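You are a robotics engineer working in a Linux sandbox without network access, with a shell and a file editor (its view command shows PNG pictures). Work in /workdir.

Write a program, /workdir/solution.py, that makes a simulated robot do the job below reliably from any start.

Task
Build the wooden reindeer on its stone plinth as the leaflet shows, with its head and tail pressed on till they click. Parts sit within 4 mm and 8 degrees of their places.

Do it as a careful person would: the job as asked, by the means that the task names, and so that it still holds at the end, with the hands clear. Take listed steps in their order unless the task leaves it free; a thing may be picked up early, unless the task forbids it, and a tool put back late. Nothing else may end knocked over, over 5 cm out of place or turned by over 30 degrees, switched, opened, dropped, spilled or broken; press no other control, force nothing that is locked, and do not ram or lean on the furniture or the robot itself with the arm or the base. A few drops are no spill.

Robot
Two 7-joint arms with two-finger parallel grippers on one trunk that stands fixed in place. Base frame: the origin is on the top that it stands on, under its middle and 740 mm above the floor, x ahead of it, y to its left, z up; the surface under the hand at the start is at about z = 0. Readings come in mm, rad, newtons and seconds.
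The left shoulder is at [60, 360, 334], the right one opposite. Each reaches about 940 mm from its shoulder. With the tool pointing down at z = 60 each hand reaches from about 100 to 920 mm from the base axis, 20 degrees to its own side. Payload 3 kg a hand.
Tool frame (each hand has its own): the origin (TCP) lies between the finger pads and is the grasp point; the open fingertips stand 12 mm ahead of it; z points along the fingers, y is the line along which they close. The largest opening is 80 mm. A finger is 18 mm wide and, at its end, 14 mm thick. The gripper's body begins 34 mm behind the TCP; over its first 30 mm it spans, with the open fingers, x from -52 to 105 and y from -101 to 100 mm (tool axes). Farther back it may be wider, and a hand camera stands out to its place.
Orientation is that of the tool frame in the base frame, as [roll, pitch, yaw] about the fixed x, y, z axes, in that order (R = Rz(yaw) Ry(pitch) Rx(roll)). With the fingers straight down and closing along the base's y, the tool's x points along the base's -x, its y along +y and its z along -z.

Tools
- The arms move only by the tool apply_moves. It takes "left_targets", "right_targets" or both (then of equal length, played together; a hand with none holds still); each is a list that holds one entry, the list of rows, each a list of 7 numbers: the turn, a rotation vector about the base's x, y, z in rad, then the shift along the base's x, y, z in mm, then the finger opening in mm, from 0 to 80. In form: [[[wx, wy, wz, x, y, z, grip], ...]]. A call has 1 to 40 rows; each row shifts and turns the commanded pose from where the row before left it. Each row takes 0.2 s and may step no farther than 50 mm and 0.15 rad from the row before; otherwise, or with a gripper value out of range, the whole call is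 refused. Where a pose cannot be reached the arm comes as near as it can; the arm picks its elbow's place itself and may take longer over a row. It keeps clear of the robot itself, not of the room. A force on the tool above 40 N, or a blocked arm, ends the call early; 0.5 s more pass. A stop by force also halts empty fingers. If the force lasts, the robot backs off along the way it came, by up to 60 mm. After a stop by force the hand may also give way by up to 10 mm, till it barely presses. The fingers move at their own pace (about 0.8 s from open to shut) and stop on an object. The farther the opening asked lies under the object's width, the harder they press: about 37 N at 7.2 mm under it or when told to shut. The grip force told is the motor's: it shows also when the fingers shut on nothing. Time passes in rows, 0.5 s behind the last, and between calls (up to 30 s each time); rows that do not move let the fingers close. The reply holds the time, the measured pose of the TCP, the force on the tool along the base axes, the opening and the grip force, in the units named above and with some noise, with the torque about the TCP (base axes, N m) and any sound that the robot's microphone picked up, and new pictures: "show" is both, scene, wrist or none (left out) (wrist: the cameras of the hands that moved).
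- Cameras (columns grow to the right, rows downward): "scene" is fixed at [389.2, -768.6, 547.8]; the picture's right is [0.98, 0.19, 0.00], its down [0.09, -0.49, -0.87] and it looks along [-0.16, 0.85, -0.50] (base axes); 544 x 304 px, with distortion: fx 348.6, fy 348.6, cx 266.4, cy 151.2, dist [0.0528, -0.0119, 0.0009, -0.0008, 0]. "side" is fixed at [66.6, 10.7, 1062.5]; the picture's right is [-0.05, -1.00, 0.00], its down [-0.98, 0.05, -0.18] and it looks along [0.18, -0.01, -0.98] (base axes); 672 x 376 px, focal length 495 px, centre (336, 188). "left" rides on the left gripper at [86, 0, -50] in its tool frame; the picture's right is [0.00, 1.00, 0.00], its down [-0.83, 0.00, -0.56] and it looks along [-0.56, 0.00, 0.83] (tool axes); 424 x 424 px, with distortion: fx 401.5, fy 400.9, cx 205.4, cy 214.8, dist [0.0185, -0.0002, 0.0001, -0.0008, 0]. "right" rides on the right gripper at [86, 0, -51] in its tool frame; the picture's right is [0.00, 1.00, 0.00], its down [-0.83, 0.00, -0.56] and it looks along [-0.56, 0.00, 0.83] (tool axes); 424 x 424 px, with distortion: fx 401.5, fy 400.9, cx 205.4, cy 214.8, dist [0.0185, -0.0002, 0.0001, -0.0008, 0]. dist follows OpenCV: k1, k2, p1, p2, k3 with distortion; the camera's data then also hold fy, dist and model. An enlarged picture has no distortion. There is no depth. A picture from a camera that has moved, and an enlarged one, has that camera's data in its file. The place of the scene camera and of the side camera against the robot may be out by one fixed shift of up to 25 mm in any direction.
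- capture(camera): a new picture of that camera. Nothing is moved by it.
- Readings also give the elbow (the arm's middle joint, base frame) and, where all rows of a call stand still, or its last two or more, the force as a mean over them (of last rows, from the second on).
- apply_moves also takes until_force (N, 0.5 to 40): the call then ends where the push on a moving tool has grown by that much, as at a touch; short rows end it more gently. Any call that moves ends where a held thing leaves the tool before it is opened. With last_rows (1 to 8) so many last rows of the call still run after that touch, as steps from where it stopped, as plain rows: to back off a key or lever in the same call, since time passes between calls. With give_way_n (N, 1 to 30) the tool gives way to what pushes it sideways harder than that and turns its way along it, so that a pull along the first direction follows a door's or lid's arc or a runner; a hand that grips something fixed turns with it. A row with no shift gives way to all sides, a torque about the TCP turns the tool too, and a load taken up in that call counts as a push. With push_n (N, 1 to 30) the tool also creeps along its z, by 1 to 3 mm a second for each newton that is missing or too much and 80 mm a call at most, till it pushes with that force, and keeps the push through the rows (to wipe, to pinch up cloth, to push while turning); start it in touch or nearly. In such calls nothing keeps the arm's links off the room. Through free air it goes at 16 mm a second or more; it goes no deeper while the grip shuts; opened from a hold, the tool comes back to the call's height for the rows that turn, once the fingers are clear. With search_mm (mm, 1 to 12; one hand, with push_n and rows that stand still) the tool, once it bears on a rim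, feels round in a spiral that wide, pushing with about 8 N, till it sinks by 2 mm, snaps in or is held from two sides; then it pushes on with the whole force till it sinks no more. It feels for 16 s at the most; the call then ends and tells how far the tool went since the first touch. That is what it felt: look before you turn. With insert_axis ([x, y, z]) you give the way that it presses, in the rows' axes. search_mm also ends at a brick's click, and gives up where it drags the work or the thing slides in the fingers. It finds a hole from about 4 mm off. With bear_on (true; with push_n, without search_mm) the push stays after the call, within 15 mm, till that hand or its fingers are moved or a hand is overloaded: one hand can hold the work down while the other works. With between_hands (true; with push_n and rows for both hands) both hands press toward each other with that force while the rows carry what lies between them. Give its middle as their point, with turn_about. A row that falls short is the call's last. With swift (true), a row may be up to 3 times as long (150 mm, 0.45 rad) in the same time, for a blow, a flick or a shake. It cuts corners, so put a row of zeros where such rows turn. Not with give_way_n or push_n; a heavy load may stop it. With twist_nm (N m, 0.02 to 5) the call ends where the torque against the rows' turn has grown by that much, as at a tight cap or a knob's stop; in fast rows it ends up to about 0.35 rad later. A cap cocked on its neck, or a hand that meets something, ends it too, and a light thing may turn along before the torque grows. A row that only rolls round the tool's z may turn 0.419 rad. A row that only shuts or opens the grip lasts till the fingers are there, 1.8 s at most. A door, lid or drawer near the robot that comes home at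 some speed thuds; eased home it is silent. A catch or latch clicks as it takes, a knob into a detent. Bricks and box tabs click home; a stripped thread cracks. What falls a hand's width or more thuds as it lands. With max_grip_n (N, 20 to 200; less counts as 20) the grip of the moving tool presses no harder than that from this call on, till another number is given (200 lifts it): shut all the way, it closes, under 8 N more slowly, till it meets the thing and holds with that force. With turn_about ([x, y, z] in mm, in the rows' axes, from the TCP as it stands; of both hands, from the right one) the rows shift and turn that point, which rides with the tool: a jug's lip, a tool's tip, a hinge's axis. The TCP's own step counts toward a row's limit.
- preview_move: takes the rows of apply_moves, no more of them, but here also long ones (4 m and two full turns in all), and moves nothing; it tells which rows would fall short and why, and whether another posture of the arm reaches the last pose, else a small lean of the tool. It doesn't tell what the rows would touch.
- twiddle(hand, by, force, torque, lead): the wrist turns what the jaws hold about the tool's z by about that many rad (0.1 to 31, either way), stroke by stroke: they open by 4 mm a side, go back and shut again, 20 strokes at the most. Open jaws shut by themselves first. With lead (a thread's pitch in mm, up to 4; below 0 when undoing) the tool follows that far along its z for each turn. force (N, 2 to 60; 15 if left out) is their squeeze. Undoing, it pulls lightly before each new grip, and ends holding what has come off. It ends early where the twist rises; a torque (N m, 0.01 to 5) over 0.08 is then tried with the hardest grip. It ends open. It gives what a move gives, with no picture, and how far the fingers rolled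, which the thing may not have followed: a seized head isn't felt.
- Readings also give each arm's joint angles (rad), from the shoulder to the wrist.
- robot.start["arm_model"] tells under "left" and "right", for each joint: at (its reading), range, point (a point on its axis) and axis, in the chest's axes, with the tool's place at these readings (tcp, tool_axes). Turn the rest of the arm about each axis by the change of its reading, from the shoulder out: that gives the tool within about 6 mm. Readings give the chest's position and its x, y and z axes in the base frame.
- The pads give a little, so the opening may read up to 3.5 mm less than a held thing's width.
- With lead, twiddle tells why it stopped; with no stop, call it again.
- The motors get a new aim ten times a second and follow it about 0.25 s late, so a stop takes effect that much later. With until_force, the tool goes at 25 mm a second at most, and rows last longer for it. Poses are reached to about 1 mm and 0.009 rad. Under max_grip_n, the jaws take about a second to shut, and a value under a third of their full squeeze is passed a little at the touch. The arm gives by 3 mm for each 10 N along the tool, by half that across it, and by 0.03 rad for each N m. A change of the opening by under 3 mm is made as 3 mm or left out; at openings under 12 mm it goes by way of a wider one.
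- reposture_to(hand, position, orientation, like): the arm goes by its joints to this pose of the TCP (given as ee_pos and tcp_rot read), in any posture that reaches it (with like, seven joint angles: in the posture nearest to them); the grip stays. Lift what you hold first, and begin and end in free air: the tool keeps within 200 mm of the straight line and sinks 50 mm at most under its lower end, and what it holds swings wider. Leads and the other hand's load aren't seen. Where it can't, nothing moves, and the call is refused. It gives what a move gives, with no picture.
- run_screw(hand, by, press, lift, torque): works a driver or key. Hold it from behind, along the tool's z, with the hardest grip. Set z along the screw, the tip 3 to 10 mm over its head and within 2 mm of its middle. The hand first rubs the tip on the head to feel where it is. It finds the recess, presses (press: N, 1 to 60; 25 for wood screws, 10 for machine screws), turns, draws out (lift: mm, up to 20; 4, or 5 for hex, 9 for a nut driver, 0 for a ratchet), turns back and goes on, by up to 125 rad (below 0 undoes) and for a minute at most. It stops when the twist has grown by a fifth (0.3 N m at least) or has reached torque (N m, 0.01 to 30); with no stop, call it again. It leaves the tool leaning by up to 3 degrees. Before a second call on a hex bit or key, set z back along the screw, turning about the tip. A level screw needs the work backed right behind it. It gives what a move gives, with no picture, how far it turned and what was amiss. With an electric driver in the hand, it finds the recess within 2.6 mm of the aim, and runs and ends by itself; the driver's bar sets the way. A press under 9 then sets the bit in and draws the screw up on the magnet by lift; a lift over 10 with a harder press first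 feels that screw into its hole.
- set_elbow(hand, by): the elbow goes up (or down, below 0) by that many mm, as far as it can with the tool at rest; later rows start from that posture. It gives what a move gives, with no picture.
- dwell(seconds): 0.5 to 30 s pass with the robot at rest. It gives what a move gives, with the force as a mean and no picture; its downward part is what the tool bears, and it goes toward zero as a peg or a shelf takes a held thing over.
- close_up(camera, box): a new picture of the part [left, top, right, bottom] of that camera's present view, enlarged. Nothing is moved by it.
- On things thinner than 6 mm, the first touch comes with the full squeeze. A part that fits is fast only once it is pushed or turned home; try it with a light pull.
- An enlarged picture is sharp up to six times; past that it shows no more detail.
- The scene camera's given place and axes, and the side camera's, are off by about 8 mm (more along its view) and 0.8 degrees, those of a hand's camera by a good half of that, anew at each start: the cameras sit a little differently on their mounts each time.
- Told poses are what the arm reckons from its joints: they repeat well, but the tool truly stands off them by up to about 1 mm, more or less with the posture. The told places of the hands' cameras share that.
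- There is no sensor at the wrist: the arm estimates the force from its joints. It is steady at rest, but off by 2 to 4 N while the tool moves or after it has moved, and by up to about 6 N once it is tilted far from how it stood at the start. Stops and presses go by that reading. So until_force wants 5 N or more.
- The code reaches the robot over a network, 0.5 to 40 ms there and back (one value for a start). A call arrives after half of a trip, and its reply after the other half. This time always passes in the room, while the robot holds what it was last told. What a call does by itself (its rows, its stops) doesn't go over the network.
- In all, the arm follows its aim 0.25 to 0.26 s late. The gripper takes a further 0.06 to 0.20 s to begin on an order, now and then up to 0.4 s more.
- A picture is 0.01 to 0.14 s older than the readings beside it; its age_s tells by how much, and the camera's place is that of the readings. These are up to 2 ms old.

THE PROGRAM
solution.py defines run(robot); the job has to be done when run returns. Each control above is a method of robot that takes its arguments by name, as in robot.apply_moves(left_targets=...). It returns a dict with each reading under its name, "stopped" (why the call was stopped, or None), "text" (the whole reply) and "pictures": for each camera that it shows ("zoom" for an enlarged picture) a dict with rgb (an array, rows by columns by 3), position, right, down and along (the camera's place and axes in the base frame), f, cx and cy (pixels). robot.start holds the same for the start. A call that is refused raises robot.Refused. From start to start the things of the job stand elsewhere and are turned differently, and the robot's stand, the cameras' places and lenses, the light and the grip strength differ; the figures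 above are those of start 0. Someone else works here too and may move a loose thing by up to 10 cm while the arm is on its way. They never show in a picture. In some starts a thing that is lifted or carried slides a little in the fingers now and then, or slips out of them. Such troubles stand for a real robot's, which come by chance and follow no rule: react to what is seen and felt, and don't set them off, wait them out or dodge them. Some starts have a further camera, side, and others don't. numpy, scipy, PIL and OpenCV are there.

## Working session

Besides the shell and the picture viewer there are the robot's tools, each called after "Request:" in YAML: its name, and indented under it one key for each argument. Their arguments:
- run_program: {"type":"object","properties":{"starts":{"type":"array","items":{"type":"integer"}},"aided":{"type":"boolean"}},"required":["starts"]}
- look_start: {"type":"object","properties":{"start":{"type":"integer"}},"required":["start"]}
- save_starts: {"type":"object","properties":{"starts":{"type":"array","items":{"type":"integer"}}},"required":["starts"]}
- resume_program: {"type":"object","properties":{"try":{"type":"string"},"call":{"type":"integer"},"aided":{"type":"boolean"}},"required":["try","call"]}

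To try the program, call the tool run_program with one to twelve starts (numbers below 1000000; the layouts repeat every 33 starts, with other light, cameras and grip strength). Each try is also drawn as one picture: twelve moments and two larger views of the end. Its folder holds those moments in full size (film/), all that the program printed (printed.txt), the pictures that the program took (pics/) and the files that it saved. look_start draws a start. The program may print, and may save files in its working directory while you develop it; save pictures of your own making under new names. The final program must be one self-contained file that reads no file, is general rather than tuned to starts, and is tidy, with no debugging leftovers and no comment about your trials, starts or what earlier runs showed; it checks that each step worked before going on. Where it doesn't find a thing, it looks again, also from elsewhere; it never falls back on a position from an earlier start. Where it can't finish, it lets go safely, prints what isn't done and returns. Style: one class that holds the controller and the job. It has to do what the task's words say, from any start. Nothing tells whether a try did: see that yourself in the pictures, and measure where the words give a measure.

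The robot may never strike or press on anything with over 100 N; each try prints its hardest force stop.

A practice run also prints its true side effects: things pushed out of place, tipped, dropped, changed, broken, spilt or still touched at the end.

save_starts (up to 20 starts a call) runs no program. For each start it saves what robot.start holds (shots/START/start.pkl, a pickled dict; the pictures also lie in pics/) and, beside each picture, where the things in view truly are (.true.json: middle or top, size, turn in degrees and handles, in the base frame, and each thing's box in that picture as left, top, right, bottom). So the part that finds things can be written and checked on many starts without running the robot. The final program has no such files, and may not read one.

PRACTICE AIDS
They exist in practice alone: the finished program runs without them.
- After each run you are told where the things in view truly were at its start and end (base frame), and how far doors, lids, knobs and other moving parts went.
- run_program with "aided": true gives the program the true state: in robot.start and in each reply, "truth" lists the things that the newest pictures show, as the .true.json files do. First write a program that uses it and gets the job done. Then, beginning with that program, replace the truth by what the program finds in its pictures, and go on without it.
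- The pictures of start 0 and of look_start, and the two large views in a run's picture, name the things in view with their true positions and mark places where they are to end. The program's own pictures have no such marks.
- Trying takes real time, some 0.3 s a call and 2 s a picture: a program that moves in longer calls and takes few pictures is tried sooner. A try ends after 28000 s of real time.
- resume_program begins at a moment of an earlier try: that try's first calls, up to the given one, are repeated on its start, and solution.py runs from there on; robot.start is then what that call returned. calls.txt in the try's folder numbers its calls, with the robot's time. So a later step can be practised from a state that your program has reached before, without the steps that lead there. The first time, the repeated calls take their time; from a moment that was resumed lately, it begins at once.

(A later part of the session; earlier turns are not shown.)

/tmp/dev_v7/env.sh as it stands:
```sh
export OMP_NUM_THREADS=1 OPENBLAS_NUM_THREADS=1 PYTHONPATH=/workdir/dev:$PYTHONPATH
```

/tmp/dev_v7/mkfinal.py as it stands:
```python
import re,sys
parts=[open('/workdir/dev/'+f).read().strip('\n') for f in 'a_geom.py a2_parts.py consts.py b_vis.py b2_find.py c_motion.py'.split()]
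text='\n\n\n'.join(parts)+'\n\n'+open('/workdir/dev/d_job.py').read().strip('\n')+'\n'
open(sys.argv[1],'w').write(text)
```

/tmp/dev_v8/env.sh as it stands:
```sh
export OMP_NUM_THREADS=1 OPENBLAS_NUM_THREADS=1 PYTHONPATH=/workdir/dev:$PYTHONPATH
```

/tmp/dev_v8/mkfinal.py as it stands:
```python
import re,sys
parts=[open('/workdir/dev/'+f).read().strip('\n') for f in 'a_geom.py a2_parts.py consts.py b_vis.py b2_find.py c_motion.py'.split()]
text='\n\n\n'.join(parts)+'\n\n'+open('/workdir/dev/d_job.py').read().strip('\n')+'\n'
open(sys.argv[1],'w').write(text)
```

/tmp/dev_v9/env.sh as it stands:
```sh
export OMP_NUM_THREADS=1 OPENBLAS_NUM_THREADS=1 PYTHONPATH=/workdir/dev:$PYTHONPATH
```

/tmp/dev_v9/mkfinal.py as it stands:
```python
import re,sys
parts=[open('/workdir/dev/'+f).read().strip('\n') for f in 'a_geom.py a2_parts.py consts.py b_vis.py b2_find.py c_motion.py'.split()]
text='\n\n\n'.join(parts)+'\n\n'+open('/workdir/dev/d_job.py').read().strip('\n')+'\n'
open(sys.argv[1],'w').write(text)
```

Request:
run_program:
  starts: [379,333,299,309,294,302]

```text
start 379: the program ran to its end; ended at 832 s after 520 calls; force stops 0; side effects: none; picture: runs/027_start379/film.png
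truly, at the start (base frame, mm): stone plinth middle [321.0, 64.0, 11.0], turned 126.0 degrees; leg pair middle [219.0, 331.0, 53.0], turned -104.0 degrees; leg pair middle [235.0, 399.0, 53.0], turned -104.0 degrees; reindeer body middle [350.0, 438.0, 60.0], turned -55.0 degrees; red collar middle [158.0, -237.0, 6.0], turned 178.0 degrees; antler middle [349.0, -126.0, 44.0], turned -86.0 degrees; antler middle [354.0, -186.0, 44.0], turned -86.0 degrees; reindeer head middle [256.0, -219.0, 34.0], turned -86.0 degrees; white tail middle [347.0, -387.0, 8.0], turned 154.0 degrees; reindeer leaflet middle [605.0, 306.0, 133.0], turned -91.0 degrees; second reindeer parts board middle [341.0, -212.0, 13.0], turned -86.0 degrees; first reindeer parts board middle [321.0, 393.0, 9.0], turned -104.0 degrees
truly, at the end (base frame, mm): stone plinth middle [321.0, 64.0, 11.0], turned 126.0 degrees; leg pair middle [297.0, 97.0, 57.0], turned -54.0 degrees; leg pair middle [344.0, 32.0, 57.0], turned -54.0 degrees; reindeer body middle [321.0, 64.0, 134.0], turned -54.0 degrees; red collar middle [347.0, 29.0, 138.0], turned 170.0 degrees; antler middle [323.0, 15.0, 222.0], turned 125.0 degrees; antler middle [368.0, 47.0, 222.0], turned -55.0 degrees; reindeer head middle [356.0, 16.0, 180.0], turned -55.0 degrees; white tail middle [293.0, 103.0, 140.0], turned 40.0 degrees

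start 333: the program ran to its end; ended at 1092 s after 649 calls; force stops 0; side effects: none; picture: runs/027_start333/film.png
truly, at the start (base frame, mm): stone plinth middle [384.0, -73.0, 11.0], turned -3.0 degrees; leg pair middle [265.0, 144.0, 53.0], turned -90.0 degrees; leg pair middle [146.0, 243.0, 8.0], turned -5.0 degrees; reindeer body middle [412.0, 178.0, 60.0], turned -54.0 degrees; red collar middle [225.0, -180.0, 6.0], turned 24.0 degrees; antler middle [349.0, -263.0, 44.0], turned -87.0 degrees; antler middle [352.0, -323.0, 44.0], turned -87.0 degrees; reindeer head middle [254.0, -354.0, 34.0], turned -87.0 degrees; white tail middle [441.0, -193.0, 8.0], turned -31.0 degrees; second reindeer parts board middle [339.0, -349.0, 13.0], turned -87.0 degrees; reindeer leaflet middle [619.0, 204.0, 133.0], turned -91.0 degrees
truly, at the end (base frame, mm): stone plinth middle [384.0, -73.0, 11.0], turned -3.0 degrees; leg pair middle [345.0, -71.0, 57.0], turned 177.0 degrees; leg pair middle [425.0, -75.0, 57.0], turned 177.0 degrees; reindeer body middle [385.0, -73.0, 134.0], turned 178.0 degrees; red collar middle [342.0, -72.0, 138.0], turned 8.0 degrees; antler middle [346.0, -45.0, 223.0], turned -2.0 degrees; antler middle [344.0, -101.0, 222.0], turned 178.0 degrees; reindeer head middle [325.0, -71.0, 181.0], turned 178.0 degrees; white tail middle [433.0, -75.0, 140.0], turned -27.0 degrees

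start 299: the program ran to its end; ended at 1103 s after 606 calls; force stops 0; side effects: none; picture: runs/027_start299/film.png
truly, at the start (base frame, mm): stone plinth middle [371.0, -29.0, 11.0], turned -127.0 degrees; leg pair middle [261.0, 187.0, 53.0], turned -90.0 degrees; leg pair middle [133.0, 164.0, 8.0], turned -54.0 degrees; reindeer body middle [322.0, 305.0, 60.0], turned -17.0 degrees; red collar middle [141.0, -233.0, 17.0], turned 52.0 degrees; antler middle [304.0, -235.0, 44.0], turned -93.0 degrees; antler middle [301.0, -295.0, 44.0], turned -93.0 degrees; reindeer head middle [201.0, -317.0, 34.0], turned -93.0 degrees; white tail middle [339.0, -489.0, 8.0], turned -17.0 degrees; second reindeer parts board middle [286.0, -319.0, 13.0], turned -93.0 degrees; reindeer leaflet middle [621.0, 233.0, 133.0], turned -91.0 degrees
truly, at the end (base frame, mm): stone plinth middle [371.0, -29.0, 11.0], turned -127.0 degrees; leg pair middle [348.0, -61.0, 57.0], turned 53.0 degrees; leg pair middle [395.0, 4.0, 57.0], turned -126.0 degrees; reindeer body middle [372.0, -29.0, 134.0], turned -126.0 degrees; red collar middle [347.0, -64.0, 138.0], turned -23.0 degrees; antler middle [370.0, -79.0, 222.0], turned -128.0 degrees; antler middle [326.0, -44.0, 222.0], turned 52.0 degrees; reindeer head middle [336.0, -76.0, 180.0], turned -128.0 degrees; white tail middle [401.0, 10.0, 141.0], turned 46.0 degrees

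start 309: the program ran to its end; ended at 877 s after 502 calls; force stops 0; side effects: none; picture: runs/027_start309/film.png
truly, at the start (base frame, mm): stone plinth middle [388.0, -56.0, 11.0], turned -100.0 degrees; leg pair middle [256.0, 202.0, 53.0], turned -95.0 degrees; leg pair middle [105.0, 137.0, 8.0], turned 106.0 degrees; reindeer body middle [361.0, 144.0, 60.0], turned 37.0 degrees; red collar middle [154.0, -228.0, 6.0], turned -37.0 degrees; antler middle [366.0, -283.0, 44.0], turned -87.0 degrees; antler middle [368.0, -343.0, 44.0], turned -87.0 degrees; reindeer head middle [270.0, -374.0, 34.0], turned -87.0 degrees; white tail middle [352.0, -414.0, 26.0], turned -87.0 degrees; reindeer leaflet middle [617.0, 247.0, 133.0], turned -89.0 degrees; second reindeer parts board middle [355.0, -369.0, 13.0], turned -87.0 degrees; first reindeer parts board middle [348.0, 280.0, 9.0], turned -95.0 degrees
truly, at the end (base frame, mm): stone plinth middle [388.0, -56.0, 11.0], turned -100.0 degrees; leg pair middle [381.0, -95.0, 57.0], turned 80.0 degrees; leg pair middle [396.0, -16.0, 57.0], turned -100.0 degrees; reindeer body middle [389.0, -55.0, 134.0], turned -100.0 degrees; red collar middle [381.0, -97.0, 138.0], turned 1.0 degrees; antler middle [354.0, -91.0, 223.0], turned 80.0 degrees; antler middle [409.0, -101.0, 223.0], turned -100.0 degrees; reindeer head middle [378.0, -114.0, 181.0], turned -100.0 degrees; white tail middle [397.0, -8.0, 141.0], turned 125.0 degrees

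start 294: the program ran to its end; ended at 865 s after 521 calls; force stops 0; side effects: none; picture: runs/027_start294/film.png
truly, at the start (base frame, mm): stone plinth middle [349.0, 89.0, 11.0], turned 161.0 degrees; leg pair middle [241.0, 271.0, 53.0], turned -89.0 degrees; leg pair middle [239.0, 341.0, 53.0], turned -89.0 degrees; reindeer body middle [418.0, 304.0, 60.0], turned 109.0 degrees; red collar middle [191.0, -259.0, 16.0], turned -158.0 degrees; antler middle [356.0, -178.0, 44.0], turned -90.0 degrees; antler middle [357.0, -238.0, 44.0], turned -90.0 degrees; reindeer head middle [258.0, -265.0, 34.0], turned -90.0 degrees; white tail middle [321.0, -93.0, 8.0], turned 156.0 degrees; reindeer leaflet middle [591.0, 283.0, 133.0], turned -91.0 degrees; second reindeer parts board middle [343.0, -263.0, 13.0], turned -90.0 degrees; first reindeer parts board middle [324.0, 358.0, 9.0], turned -89.0 degrees
truly, at the end (base frame, mm): stone plinth middle [349.0, 89.0, 11.0], turned 161.0 degrees; leg pair middle [311.0, 102.0, 57.0], turned 161.0 degrees; leg pair middle [386.0, 75.0, 57.0], turned 161.0 degrees; reindeer body middle [349.0, 88.0, 134.0], turned -20.0 degrees; red collar middle [390.0, 74.0, 138.0], turned 146.0 degrees; antler middle [396.0, 99.0, 224.0], turned -19.0 degrees; antler middle [378.0, 47.0, 222.0], turned 161.0 degrees; reindeer head middle [405.0, 68.0, 181.0], turned -19.0 degrees; white tail middle [304.0, 105.0, 140.0], turned 82.0 degrees

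start 302: the program ran to its end; ended at 749 s after 460 calls; force stops 0; side effects: none; picture: runs/027_start302/film.png
truly, at the start (base frame, mm): stone plinth middle [320.0, 72.0, 11.0], turned 110.0 degrees; leg pair middle [138.0, 234.0, 8.0], turned 146.0 degrees; leg pair middle [259.0, 363.0, 53.0], turned -90.0 degrees; reindeer body middle [435.0, 352.0, 60.0], turned -164.0 degrees; red collar middle [128.0, -129.0, 16.0], turned 170.0 degrees; antler middle [297.0, -132.0, 44.0], turned -81.0 degrees; antler middle [306.0, -191.0, 44.0], turned -81.0 degrees; reindeer head middle [213.0, -234.0, 34.0], turned -81.0 degrees; white tail middle [370.0, -386.0, 8.0], turned -3.0 degrees; reindeer leaflet middle [625.0, 349.0, 133.0], turned -90.0 degrees; second reindeer parts board middle [296.0, -218.0, 13.0], turned -81.0 degrees; first reindeer parts board middle [344.0, 378.0, 9.0], turned -90.0 degrees
truly, at the end (base frame, mm): stone plinth middle [320.0, 72.0, 11.0], turned 110.0 degrees; leg pair middle [333.0, 35.0, 57.0], turned -71.0 degrees; leg pair middle [307.0, 110.0, 57.0], turned -71.0 degrees; reindeer body middle [320.0, 73.0, 134.0], turned -71.0 degrees; red collar middle [334.0, 33.0, 138.0], turned 169.0 degrees; antler middle [307.0, 26.0, 222.0], turned 108.0 degrees; antler middle [360.0, 43.0, 222.0], turned -72.0 degrees; reindeer head middle [340.0, 17.0, 180.0], turned -72.0 degrees; white tail middle [305.0, 118.0, 140.0], turned 79.0 degrees
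```

```bash
cd /workdir && . dev/env.sh && python dev/sum.py 027 | cut -c1-170 | head -90
```

```text
== 027_start294
53 come_near True right last reposture_to dq [ 0.01 -0.01 -0.02 0. 0.02 -0.01 -0.01] 
101 come_near True right last reposture_to dq [-0. 0. 0.01 -0. -0.01 0. 0. ] 
117 measure True agree [0.85] n 2 inhand [-0.2 -0.5 0.3 -0.7 0.3 9.2] off [ 0. 0.6 -0. -0.1 -0.2 30. ] 
356 seen_on_seat seen agree [0.77] n 2 off [-4.6 1.2 -0.3 -0. 1.7 -0.3] 
385 measure True agree [0.62] n 2 inhand [ 0. -0.1 -0.8 0.1 -0.1 -0.9] off [-1.3 0.2 0.8 0.1 0.2 38.2] 
391 measure True agree [0.62] n 3 inhand [-0.1 0.2 -0.2 0.3 -0.3 -1. ] off [-0.1 0.3 -0.8 0.5 -0.1 20.4] 
420 come_near True right last apply_moves dq [-0.16 0.01 0.16 -0. -0.02 0.04 0.01] 
434 watch ok 0 [ 0.12 -0.06 -0.26 2.23 0.33 1.54 -2.11] (22s)
442 watch ok 1 [ 0.03 -0.06 -0.39 2.44 0.63 1.36 -2.99] (14s)
454 slide_home FAILED 
REFUSED reposture_to it found no way there; nothing moved
REFUSED reposture_to it found no way there; nothing moved
REFUSED reposture_to it found no way there; nothing moved
REFUSED reposture_to it found no way there; nothing moved
471 watch ok 1 [ 0.12 -0.07 -0.26 2.24 0.33 1.54 -2.11] (17s)
476 measure False agree [0.64] n 2 inhand [ 0. 0.1 -0.1 0.7 -0.4 1.9] off [-0.4 0.1 -0.1 0. -0.3 13.7] 
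476 line_up FAILED (20s)
483 watch ok 1 [ 0.03 -0.06 -0.39 2.44 0.63 1.36 -2.99] (23s)
500 press clicked False [ 0.3 -0. 0.2 -0.1 0.7 -3.3] 
504 seen_on_seat seen agree [0.66] n 2 off [-2.6 0.5 -1.3 -0.1 -0. 1.4] 
511 touch right [298.4 103.2 173.4] yaw -59.8 tilt 179.9 (3s)
519 thumb THUMB (3s)
real 1171 cpu 268 mem 347
== 027_start299
50 best_plan DETOUR right cost 7.5 w 44 hold [-7.8 -0. 45. ] slant 1 0
73 lay_down laid at [ 550. -408. 11.] 
73 fit_part leg FALSE (11s)
84 pick False gap 55.4 force [ 2.1 3.8 -1.6] shift [0. 0. 0.] agree [0.06] 
84 fit_part leg FALSE 
116 search [371.2 -28.7 22.1] yaw 53.4 tilt 0.1 boards ['[345.9 272.4 18.5] yaw 90.4 tilt 0.1', '[ 284.2 -318.9 18.1] yaw 87.4 tilt 0.1']
144 watch ok 1 [-0.15 0.1 -0.07 2.49 0.81 1.57 -0.68] (36s)
171 come_near True right last reposture_to dq [-0.01 0. 0.01 -0.01 -0.01 0.01 0.01] 
STOP 180 reposture_to stopped (right hand): the held thing left the tool
180 carry_over FAILED 
182 fit_part leg FALSE (5s)
205 search [371.2 -28.7 22.1] yaw 53.4 tilt 0.1 boards ['[346.1 271.6 18.5] yaw 90.4 tilt 0.1', '[ 284.2 -318.9 18.1] yaw 87.4 tilt 0.1']
205 best_plan DETOUR right cost 8.1 w 43 hold [-8.3 0. 21.1] slant 14 15
225 lay_down laid at [ 362. -378. 17.] 
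225 fit_part leg FALSE (34s)
256 measure True agree [0.83] n 2 inhand [-0.5 -0.1 -8.1 0.3 -0.4 1.7] off [-0. 0.4 8.1 -2.3 0. 37.8] 
262 watch ok 1 [ 1.6 -0.44 -0.74 2.94 2.2 0.05 -2.19] (16s)
330 align h 1.2 off [ 0.2 -0.3 0.4 0.7 0. 14.7] 
343 best_plan left cost 6.7 w 36 hold [-6.7 0. 10.8] slant 26 60
376 watch ok 1 [ 2.06 -0.72 -0.53 2.6 -0.7 1.5 1.6 ] (16s)
424 watch ok 1 [-0.22 0.61 -0.07 2.15 0.85 2.13 -0.45] (32s)
468 measure True agree [0.62] n 2 inhand [-0.4 0.1 0.7 -0.5 -2.3 -3.4] off [ 1.3 0.9 -0.6 -1.9 1. 40.3] 
474 measure True agree [0.62] n 3 inhand [-0.5 -0.1 0.6 -0.6 -1.3 -2.7] off [ 0.1 -0.1 -0.2 -0.5 -0.3 20.8] 
531 measure True agree [0.61] n 2 inhand [ 1. 0.1 0.2 0.2 -2.1 0. ] off [ 0.3 0.2 0.5 0.7 -0. 14. ] 
566 watch ok 0 [-0.21 0.35 -0.16 2.77 1.41 1.85 0.02] (14s)
576 watch ok 1 [ 0.95 -0.51 -0.08 2.93 2.68 0.1 -2.29] (34s)
real 1460 cpu 394 mem 365
== 027_start302
70 measure True agree [0.88] n 2 inhand [ -0.3 -24.1 0.6 0.3 -0.7 3.8] off [22.8 7.4 -0.6 -9.3 27.2 45.8] 
106 come_near True right last reposture_to dq [ 0. -0.01 -0.01 0. 0.02 -0. -0.01] 
171 measure False agree [0.53] n 2 inhand [ 0. 0. 0. 0. -0. -0.] off [-0. 0.1 0.1 0.2 0.3 40.3] 
316 measure True agree [0.60] n 2 inhand [-0.6 -0.2 -0.3 0.8 -1.3 -1.9] off [ 0.5 -1. 0.4 -0.4 0.7 39.6] 
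368 measure True agree [0.60] n 3 inhand [ 0.3 0.2 0.4 -0.7 -0.9 -1. ] off [ 0.3 0.1 -0.2 0.2 0.3 21.3] 
373 measure True agree [0.56] n 2 inhand [ 0.6 0.4 0.3 -0.7 -0.5 -0.6] off [ 0.7 -0.2 -0.4 0.5 0.6 13.7] 
425 watch ok 1 [-0.62 0.28 -0.04 2.65 0.75 1.84 -0.51] (11s)
441 press clicked False [ 0.1 -0.4 0.3 1. 3.7 1.7] 
445 seen_on_seat seen agree [0.61] n 2 off [2.2 1.3 1.7 0. 0. 1. ] 
452 touch right [298.3 119.3 173.9] yaw 90.0 tilt 179.9 
457 thumb THUMB 
real 943 cpu 184 mem 347
== 027_start309
46 best_plan DETOUR right cost 7.6 w 44 hold [-8.3 0. 48.9] slant 16 15
69 lay_down laid at [ 571. -264. 9.] 
69 fit_part leg FALSE (11s)
94 watch ok 0 [-0.13 0.4 -0.05 2.78 1.57 1.6 -0.02] (15s)
101 look FAILED (39s)
101 watch FAILED 1 (39s)
132 come_near True right last reposture_to dq [ 0.01 -0. -0.01 0. 0.01 -0. -0. ] 
326 come_near True right last apply_moves dq [ 0.16 0. -0.16 -0. -0.01 0. 0. ] 
353 measure True agree [0.62] n 3 inhand [ 0.6 -0.5 0.3 -0.4 -0.6 -0. ] off [-0. -0. -0.2 0.2 0.1 21.4] 
364 measure True agree [0.60] n 2 inhand [ 0.4 -0.2 0.3 -0.4 -0.5 -0.2] off [-0.5 -0.2 0.4 0. -0.6 13.8] 
401 measure True agree [0.59] n 2 inhand [ 0.8 0.1 -0.2 0.2 -0.6 0.1] off [ 0.2 -2. -0.4 -2.2 -0.5 37.5] 
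408 measure True agree [0.58] n 3 inhand [ 0.5 0.1 0.5 0.1 -0.5 -0.4] off [-0.1 0.2 -0.6 0.1 0.1 21. ] 
414 measure True agree [0.62] n 2 inhand [ 0.5 0. 0.7 0.2 0.2 -0.5] off [-0.1 -0.4 0.4 0.1 -0.1 13.7] 
STOP 446 reposture_to stopped (right hand): the held thing left the tool
446 carry_over FAILED 
448 fit_part tail FALSE (23s)
478 look FAILED (33s)
478 watch FAILED 1 (33s)
498 seen_on_seat seen agree [0.59] n 2 off [-0.1 -0.1 1.8 -0. -0. 1.3] 
real 1175 cpu 284 mem 445
== 027_start333
50 best_plan right cost 7.9 w 44 hold [-7.6 0. 56.3] slant 14 75
STOP 65 apply_moves stopped in row 1 (right hand): the held thing left the tool
65 pick False gap 12.9 force [ 2.2 -2.5 2.2] shift [ 1.63 -0.09 0.63] agree [0.83] 
```

```bash
cd /workdir && . dev/env.sh && python dev/mkfinal.py /workdir/solution.py && wc solution.py && awk 'length>130' solution.py | wc -l && python -c "import solution; print('ok')" && grep -n "open(\|pickle\|trace\|truth\|imwrite\|save" solution.py | head -20; cat /tmp/bash_jobs.1000/d58be5e04e9d/stdout | tail -5 | cut -c1-200
```

```text
  2185  14543 118132 solution.py
0
ok
28 an:watch2(37s) ta:watch2(19s) 124s
29  100s
30  70s
31  97s
32  74s
```

Request:
run_program:
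  starts: [380,385,392,398,401,407,420,427]

```text
start 380: the program ran to its end; ended at 826 s after 519 calls; force stops 0; side effects: none; picture: runs/028_start380/film.png
truly, at the start (base frame, mm): stone plinth middle [365.0, -40.0, 11.0], turned -14.0 degrees; leg pair middle [250.0, 185.0, 53.0], turned -90.0 degrees; leg pair middle [128.0, 201.0, 8.0], turned -56.0 degrees; reindeer body middle [427.0, 185.0, 60.0], turned -161.0 degrees; red collar middle [158.0, -235.0, 6.0], turned -157.0 degrees; antler middle [371.0, -221.0, 44.0], turned -96.0 degrees; antler middle [365.0, -281.0, 44.0], turned -96.0 degrees; reindeer head middle [263.0, -297.0, 34.0], turned -96.0 degrees; white tail middle [322.0, -489.0, 8.0], turned -160.0 degrees; second reindeer parts board middle [348.0, -304.0, 13.0], turned -96.0 degrees; reindeer leaflet middle [615.0, 225.0, 133.0], turned -90.0 degrees
truly, at the end (base frame, mm): stone plinth middle [365.0, -40.0, 11.0], turned -14.0 degrees; leg pair middle [326.0, -31.0, 57.0], turned 166.0 degrees; leg pair middle [404.0, -50.0, 57.0], turned 166.0 degrees; reindeer body middle [365.0, -40.0, 134.0], turned 167.0 degrees; red collar middle [323.0, -30.0, 138.0], turned -97.0 degrees; antler middle [320.0, -58.0, 222.0], turned 167.0 degrees; antler middle [332.0, -4.0, 222.0], turned -13.0 degrees; reindeer head middle [307.0, -27.0, 180.0], turned 167.0 degrees; white tail middle [412.0, -51.0, 140.0], turned -58.0 degrees

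start 385: the program ran to its end; ended at 766 s after 488 calls; force stops 0; side effects: none; picture: runs/028_start385/film.png
truly, at the start (base frame, mm): stone plinth middle [331.0, 83.0, 11.0], turned 146.0 degrees; leg pair middle [255.0, 319.0, 53.0], turned -92.0 degrees; leg pair middle [257.0, 389.0, 53.0], turned -92.0 degrees; reindeer body middle [413.0, 348.0, 60.0], turned -93.0 degrees; red collar middle [155.0, -57.0, 6.0], turned -58.0 degrees; antler middle [355.0, -107.0, 44.0], turned -81.0 degrees; antler middle [365.0, -167.0, 44.0], turned -81.0 degrees; reindeer head middle [271.0, -208.0, 34.0], turned -81.0 degrees; white tail middle [357.0, -239.0, 26.0], turned -81.0 degrees; reindeer leaflet middle [614.0, 343.0, 133.0], turned -92.0 degrees; second reindeer parts board middle [354.0, -194.0, 13.0], turned -81.0 degrees; first reindeer parts board middle [342.0, 402.0, 9.0], turned -92.0 degrees
truly, at the end (base frame, mm): stone plinth middle [331.0, 83.0, 11.0], turned 146.0 degrees; leg pair middle [298.0, 105.0, 57.0], turned 146.0 degrees; leg pair middle [364.0, 60.0, 57.0], turned 146.0 degrees; reindeer body middle [331.0, 82.0, 134.0], turned -35.0 degrees; red collar middle [367.0, 58.0, 138.0], turned 13.0 degrees; antler middle [349.0, 36.0, 222.0], turned 145.0 degrees; antler middle [381.0, 82.0, 222.0], turned -35.0 degrees; reindeer head middle [380.0, 49.0, 180.0], turned -35.0 degrees; white tail middle [292.0, 110.0, 140.0], turned 3.0 degrees

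start 392: the program ran to its end; ended at 825 s after 495 calls; force stops 0; side effects: none; picture: runs/028_start392/film.png
truly, at the start (base frame, mm): stone plinth middle [336.0, -12.0, 11.0], turned -107.0 degrees; leg pair middle [200.0, 235.0, 53.0], turned -90.0 degrees; leg pair middle [44.0, 173.0, 8.0], turned 156.0 degrees; reindeer body middle [321.0, 315.0, 60.0], turned -18.0 degrees; red collar middle [115.0, -223.0, 6.0], turned 101.0 degrees; antler middle [331.0, -229.0, 44.0], turned -98.0 degrees; antler middle [323.0, -288.0, 44.0], turned -98.0 degrees; reindeer head middle [221.0, -300.0, 34.0], turned -98.0 degrees; white tail middle [294.0, -355.0, 26.0], turned -98.0 degrees; second reindeer parts board middle [305.0, -311.0, 13.0], turned -98.0 degrees; reindeer leaflet middle [552.0, 319.0, 133.0], turned -87.0 degrees
truly, at the end (base frame, mm): stone plinth middle [336.0, -12.0, 11.0], turned -107.0 degrees; leg pair middle [324.0, -50.0, 57.0], turned -107.0 degrees; leg pair middle [348.0, 26.0, 57.0], turned -107.0 degrees; reindeer body middle [336.0, -13.0, 134.0], turned -107.0 degrees; red collar middle [324.0, -54.0, 138.0], turned 27.0 degrees; antler middle [351.0, -60.0, 223.0], turned -108.0 degrees; antler middle [298.0, -43.0, 223.0], turned 72.0 degrees; reindeer head middle [318.0, -69.0, 181.0], turned -108.0 degrees; white tail middle [350.0, 33.0, 140.0], turned -98.0 degrees

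start 398: the program ran to its end; ended at 897 s after 492 calls; force stops 0; side effects: none; picture: runs/028_start398/film.png
truly, at the start (base frame, mm): stone plinth middle [371.0, -29.0, 11.0], turned -127.0 degrees; leg pair middle [261.0, 187.0, 53.0], turned -90.0 degrees; leg pair middle [133.0, 164.0, 8.0], turned -54.0 degrees; reindeer body middle [322.0, 305.0, 60.0], turned -17.0 degrees; red collar middle [141.0, -233.0, 17.0], turned 52.0 degrees; antler middle [304.0, -235.0, 44.0], turned -93.0 degrees; antler middle [301.0, -295.0, 44.0], turned -93.0 degrees; reindeer head middle [201.0, -317.0, 34.0], turned -93.0 degrees; white tail middle [339.0, -489.0, 8.0], turned -17.0 degrees; second reindeer parts board middle [286.0, -319.0, 13.0], turned -93.0 degrees; reindeer leaflet middle [621.0, 233.0, 133.0], turned -91.0 degrees
truly, at the end (base frame, mm): stone plinth middle [371.0, -29.0, 11.0], turned -127.0 degrees; leg pair middle [348.0, -61.0, 57.0], turned -126.0 degrees; leg pair middle [395.0, 4.0, 57.0], turned -127.0 degrees; reindeer body middle [372.0, -28.0, 134.0], turned -126.0 degrees; red collar middle [347.0, -64.0, 138.0], turned -24.0 degrees; antler middle [325.0, -45.0, 222.0], turned 54.0 degrees; antler middle [370.0, -78.0, 222.0], turned -126.0 degrees; reindeer head middle [337.0, -76.0, 180.0], turned -126.0 degrees; white tail middle [400.0, 10.0, 140.0], turned 70.0 degrees

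start 401: the program ran to its end; ended at 1268 s after 669 calls; force stops 0; side effects: none; picture: runs/028_start401/film.png
truly, at the start (base frame, mm): stone plinth middle [320.0, 72.0, 11.0], turned 110.0 degrees; leg pair middle [138.0, 234.0, 8.0], turned 146.0 degrees; leg pair middle [259.0, 363.0, 53.0], turned -90.0 degrees; reindeer body middle [435.0, 352.0, 60.0], turned -164.0 degrees; red collar middle [128.0, -129.0, 16.0], turned 170.0 degrees; antler middle [297.0, -132.0, 44.0], turned -81.0 degrees; antler middle [306.0, -191.0, 44.0], turned -81.0 degrees; reindeer head middle [213.0, -234.0, 34.0], turned -81.0 degrees; white tail middle [370.0, -386.0, 8.0], turned -3.0 degrees; reindeer leaflet middle [625.0, 349.0, 133.0], turned -90.0 degrees; second reindeer parts board middle [296.0, -218.0, 13.0], turned -81.0 degrees; first reindeer parts board middle [344.0, 378.0, 9.0], turned -90.0 degrees
truly, at the end (base frame, mm): stone plinth middle [320.0, 72.0, 11.0], turned 110.0 degrees; leg pair middle [333.0, 34.0, 57.0], turned -71.0 degrees; leg pair middle [307.0, 110.0, 57.0], turned -70.0 degrees; reindeer body middle [320.0, 72.0, 134.0], turned -71.0 degrees; red collar middle [334.0, 32.0, 138.0], turned 170.0 degrees; antler middle [297.0, -132.0, 44.0], turned -81.0 degrees; antler middle [306.0, -191.0, 44.0], turned -81.0 degrees; reindeer head middle [213.0, -234.0, 34.0], turned -81.0 degrees; white tail middle [370.0, -386.0, 8.0], turned -3.0 degrees
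Not finished: the collar could not be fitted. Still to be fitted: collar, head, antler, antler, tail.

start 407: the program ran to its end; ended at 1197 s after 680 calls; force stops 0; side effects: none; picture: runs/028_start407/film.png
truly, at the start (base frame, mm): stone plinth middle [385.0, 32.0, 11.0], turned 88.0 degrees; leg pair middle [257.0, 283.0, 53.0], turned -94.0 degrees; leg pair middle [114.0, 218.0, 8.0], turned 54.0 degrees; reindeer body middle [377.0, 355.0, 60.0], turned -115.0 degrees; red collar middle [153.0, -173.0, 6.0], turned 73.0 degrees; antler middle [349.0, -155.0, 44.0], turned -90.0 degrees; antler middle [349.0, -215.0, 44.0], turned -90.0 degrees; reindeer head middle [250.0, -241.0, 34.0], turned -90.0 degrees; white tail middle [330.0, -285.0, 26.0], turned -90.0 degrees; reindeer leaflet middle [618.0, 323.0, 133.0], turned -91.0 degrees; second reindeer parts board middle [335.0, -240.0, 13.0], turned -90.0 degrees; first reindeer parts board middle [347.0, 362.0, 9.0], turned -94.0 degrees
truly, at the end (base frame, mm): stone plinth middle [385.0, 32.0, 11.0], turned 88.0 degrees; leg pair middle [383.0, -8.0, 57.0], turned -93.0 degrees; leg pair middle [387.0, 72.0, 57.0], turned -93.0 degrees; reindeer body middle [385.0, 31.0, 134.0], turned -93.0 degrees; red collar middle [383.0, -12.0, 138.0], turned 144.0 degrees; antler middle [355.0, -7.0, 223.0], turned 87.0 degrees; antler middle [411.0, -9.0, 223.0], turned -93.0 degrees; reindeer head middle [382.0, -28.0, 181.0], turned -93.0 degrees; white tail middle [388.0, 79.0, 140.0], turned -46.0 degrees

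start 420: the program ran to its end; ended at 743 s after 475 calls; force stops 0; side effects: none; picture: runs/028_start420/film.png
truly, at the start (base frame, mm): stone plinth middle [388.0, 30.0, 11.0], turned -3.0 degrees; leg pair middle [233.0, 339.0, 53.0], turned -93.0 degrees; leg pair middle [100.0, 231.0, 8.0], turned -18.0 degrees; reindeer body middle [409.0, 443.0, 60.0], turned -113.0 degrees; red collar middle [152.0, -121.0, 6.0], turned -20.0 degrees; antler middle [349.0, -183.0, 44.0], turned -91.0 degrees; antler middle [348.0, -243.0, 44.0], turned -91.0 degrees; reindeer head middle [248.0, -268.0, 34.0], turned -91.0 degrees; white tail middle [368.0, -95.0, 8.0], turned -25.0 degrees; reindeer leaflet middle [615.0, 311.0, 133.0], turned -90.0 degrees; second reindeer parts board middle [333.0, -267.0, 13.0], turned -91.0 degrees
truly, at the end (base frame, mm): stone plinth middle [388.0, 30.0, 11.0], turned -3.0 degrees; leg pair middle [348.0, 31.0, 57.0], turned 177.0 degrees; leg pair middle [428.0, 27.0, 57.0], turned 177.0 degrees; reindeer body middle [389.0, 29.0, 134.0], turned 177.0 degrees; red collar middle [346.0, 31.0, 138.0], turned 8.0 degrees; antler middle [346.0, 3.0, 222.0], turned 176.0 degrees; antler middle [350.0, 59.0, 222.0], turned -4.0 degrees; reindeer head middle [329.0, 32.0, 180.0], turned 176.0 degrees; white tail middle [437.0, 26.0, 140.0], turned -56.0 degrees

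start 427: the program ran to its end; ended at 840 s after 519 calls; force stops 0; side effects: none; picture: runs/028_start427/film.png
truly, at the start (base frame, mm): stone plinth middle [319.0, 80.0, 11.0], turned 34.0 degrees; leg pair middle [203.0, 213.0, 8.0], turned -131.0 degrees; leg pair middle [262.0, 402.0, 53.0], turned -96.0 degrees; reindeer body middle [349.0, 398.0, 60.0], turned -73.0 degrees; red collar middle [182.0, -92.0, 17.0], turned -152.0 degrees; antler middle [295.0, -140.0, 44.0], turned -84.0 degrees; antler middle [301.0, -200.0, 44.0], turned -84.0 degrees; reindeer head middle [205.0, -236.0, 34.0], turned -84.0 degrees; white tail middle [353.0, -388.0, 8.0], turned 169.0 degrees; reindeer leaflet middle [619.0, 318.0, 133.0], turned -90.0 degrees; second reindeer parts board middle [289.0, -226.0, 13.0], turned -84.0 degrees
truly, at the end (base frame, mm): stone plinth middle [319.0, 80.0, 11.0], turned 34.0 degrees; leg pair middle [352.0, 102.0, 57.0], turned 34.0 degrees; leg pair middle [286.0, 58.0, 57.0], turned -146.0 degrees; reindeer body middle [319.0, 80.0, 134.0], turned 34.0 degrees; red collar middle [355.0, 104.0, 138.0], turned -41.0 degrees; antler middle [337.0, 125.0, 223.0], turned 35.0 degrees; antler middle [369.0, 79.0, 222.0], turned -145.0 degrees; reindeer head middle [368.0, 113.0, 180.0], turned 35.0 degrees; white tail middle [280.0, 53.0, 140.0], turned -120.0 degrees
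```

```bash
cd /workdir && ls runs/028_start401 && cat runs/028_start401/printed.txt && wc -l runs/028_start401/calls.txt && sed -n '380,669p' runs/028_start401/calls.txt | cut -c1-110 | awk 'NR%1==0' | head -5
```

```text
calls.txt
film
film.png
pics
printed.txt
solution.py
Not finished: the collar could not be fitted. Still to be fitted: collar, head, antler, antler, tail.
669 runs/028_start401/calls.txt
380 651.8 s close_up
381 653.6 s reposture_to
382 671.4 s reposture_to
383 671.4 s close_up
384 672.8 s reposture_to
```

View /workdir/runs/028_start401/film.png

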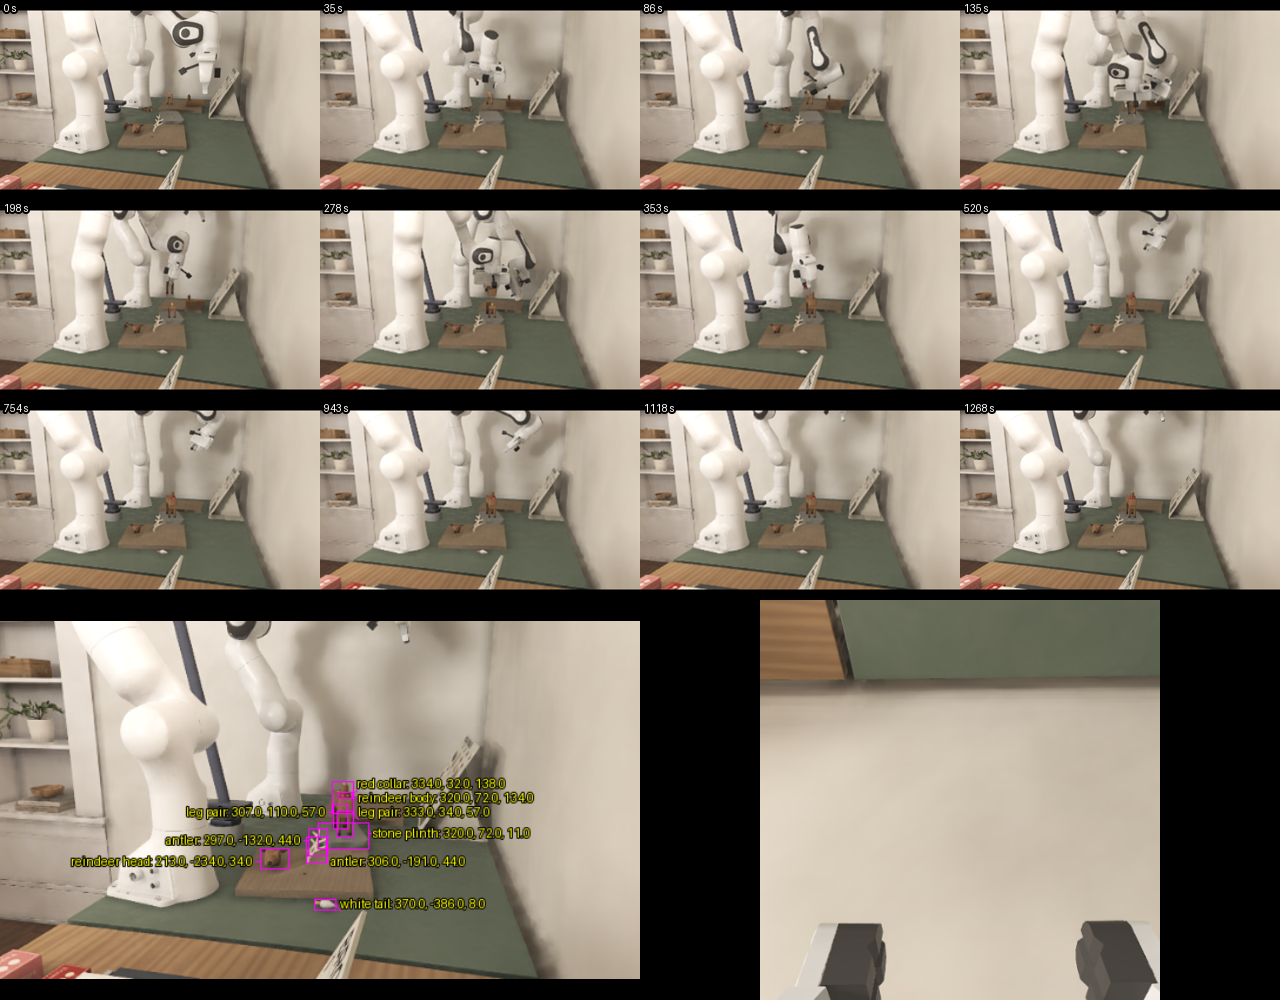

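```bash
cd /workdir && wc -l dev/*.py | tail -30 && grep -n "    def " dev/d_job.py
```

```text
   202 dev/a_geom.py
   457 dev/b2_find.py
   146 dev/b_vis.py
   124 dev/base.py
   326 dev/c_motion.py
    32 dev/calib0.py
    20 dev/cam0.py
    13 dev/cases.py
    75 dev/consts.py
   756 dev/d_job.py
    40 dev/data.py
   147 dev/dbg.py
    44 dev/dropgen.py
    40 dev/droptest.py
    61 dev/dryrun.py
     9 dev/ed.py
    35 dev/kin0.py
     4 dev/mkfinal.py
    12 dev/mont.py
    15 dev/nom.py
    40 dev/ortho.py
    35 dev/plantest.py
    41 dev/replay.py
    42 dev/replay2.py
     7 dev/sab.py
    61 dev/shapefit.py
    38 dev/shapes0.py
    29 dev/sum.py
    19 dev/t1.py
  3092 total
3:    def rise(self):
10:    def overview(self, again):
21:    def on_table(self, place):
27:    def doubt(self, thing):
33:    def find_parts(self, views, wanted, known):
53:    def survey(self):
75:    def calibrate(self, plinth):
94:    def search(self, *sure):
111:    def follow_sheet(self, views):
119:    def follow_plinth(self, views):
130:    def handiest(self, point, reach):
134:    def views_of(self, hand, points, elevation, reach, span, blinds=()):
142:    def inspect(self, thing, look_round=True):
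161:    def locate(self, kind):
176:    def seats(self, kind):
182:    def choice(self, kind, seats):
194:    def free_spots(self, thing):
208:    def edge_spots(self, thing):
218:    def free_rests(self, thing, downs):
224:    def strain(self, thing, tools, rises):
235:    def efforts(self, thing, poses, rises, costs, onward, most):
249:    def plan(self, thing, goals, detour, tight):
285:    def best_plan(self, thing):
295:    def pinch_plan(self, thing):
318:    def neighbours(self, thing):
323:    def blocker(self, thing):
331:    def settle(self, hand, goal, point=(0, 0, 0), within=0.35):
347:    def corrected(self, hand, goal):
351:    def lower(self, hand, length, force, step):
357:    def held(self, hand):
364:    def come_near(self, hand, joints, pose):
377:    def reach_for(self, thing, plan):
403:    def pick(self, thing, plan):
420:    def let_go(self, hand):
428:    def lay_down(self, hand):
436:    def put_away(self, hand):
449:    def clear_hand(self, hand):
462:    def goal_of(self, kind, plan):
467:    def carry_over(self, hand, goal, plan):
481:    def watch(self, hand, plan, earlier=()):
493:    def stands_still(self, camera):
502:    def close_view(self, camera, thing, goal):
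507:    def note_parent(self, thing):
511:    def measure(self, hand, views, slack, least):
522:    def align(self, hand, plan, height):
529:    def both_views(self, hand, plan):
534:    def line_up(self, hand, plan, least):
548:    def shortfall(self, hand, plan):
553:    def press(self, hand, length):
562:    def slide_home(self, hand, plan, feel):
577:    def insert(self, hand, plan):
592:    def seen_on_seat(self, kind, seat):
609:    def touch(self, point, stroke, obstacles):
627:    def thumb(self, thing):
636:    def drag(self, thing):
653:    def confirm(self, released, plan):
678:    def lay_aside(self, thing, plan):
683:    def clear_away(self, thing):
692:    def make_room(self, thing):
701:    def fit_part(self, kind):
715:    def attempt(self, kind):
729:    def missing(self):
733:    def build(self):
742:    def withdraw(self):
```

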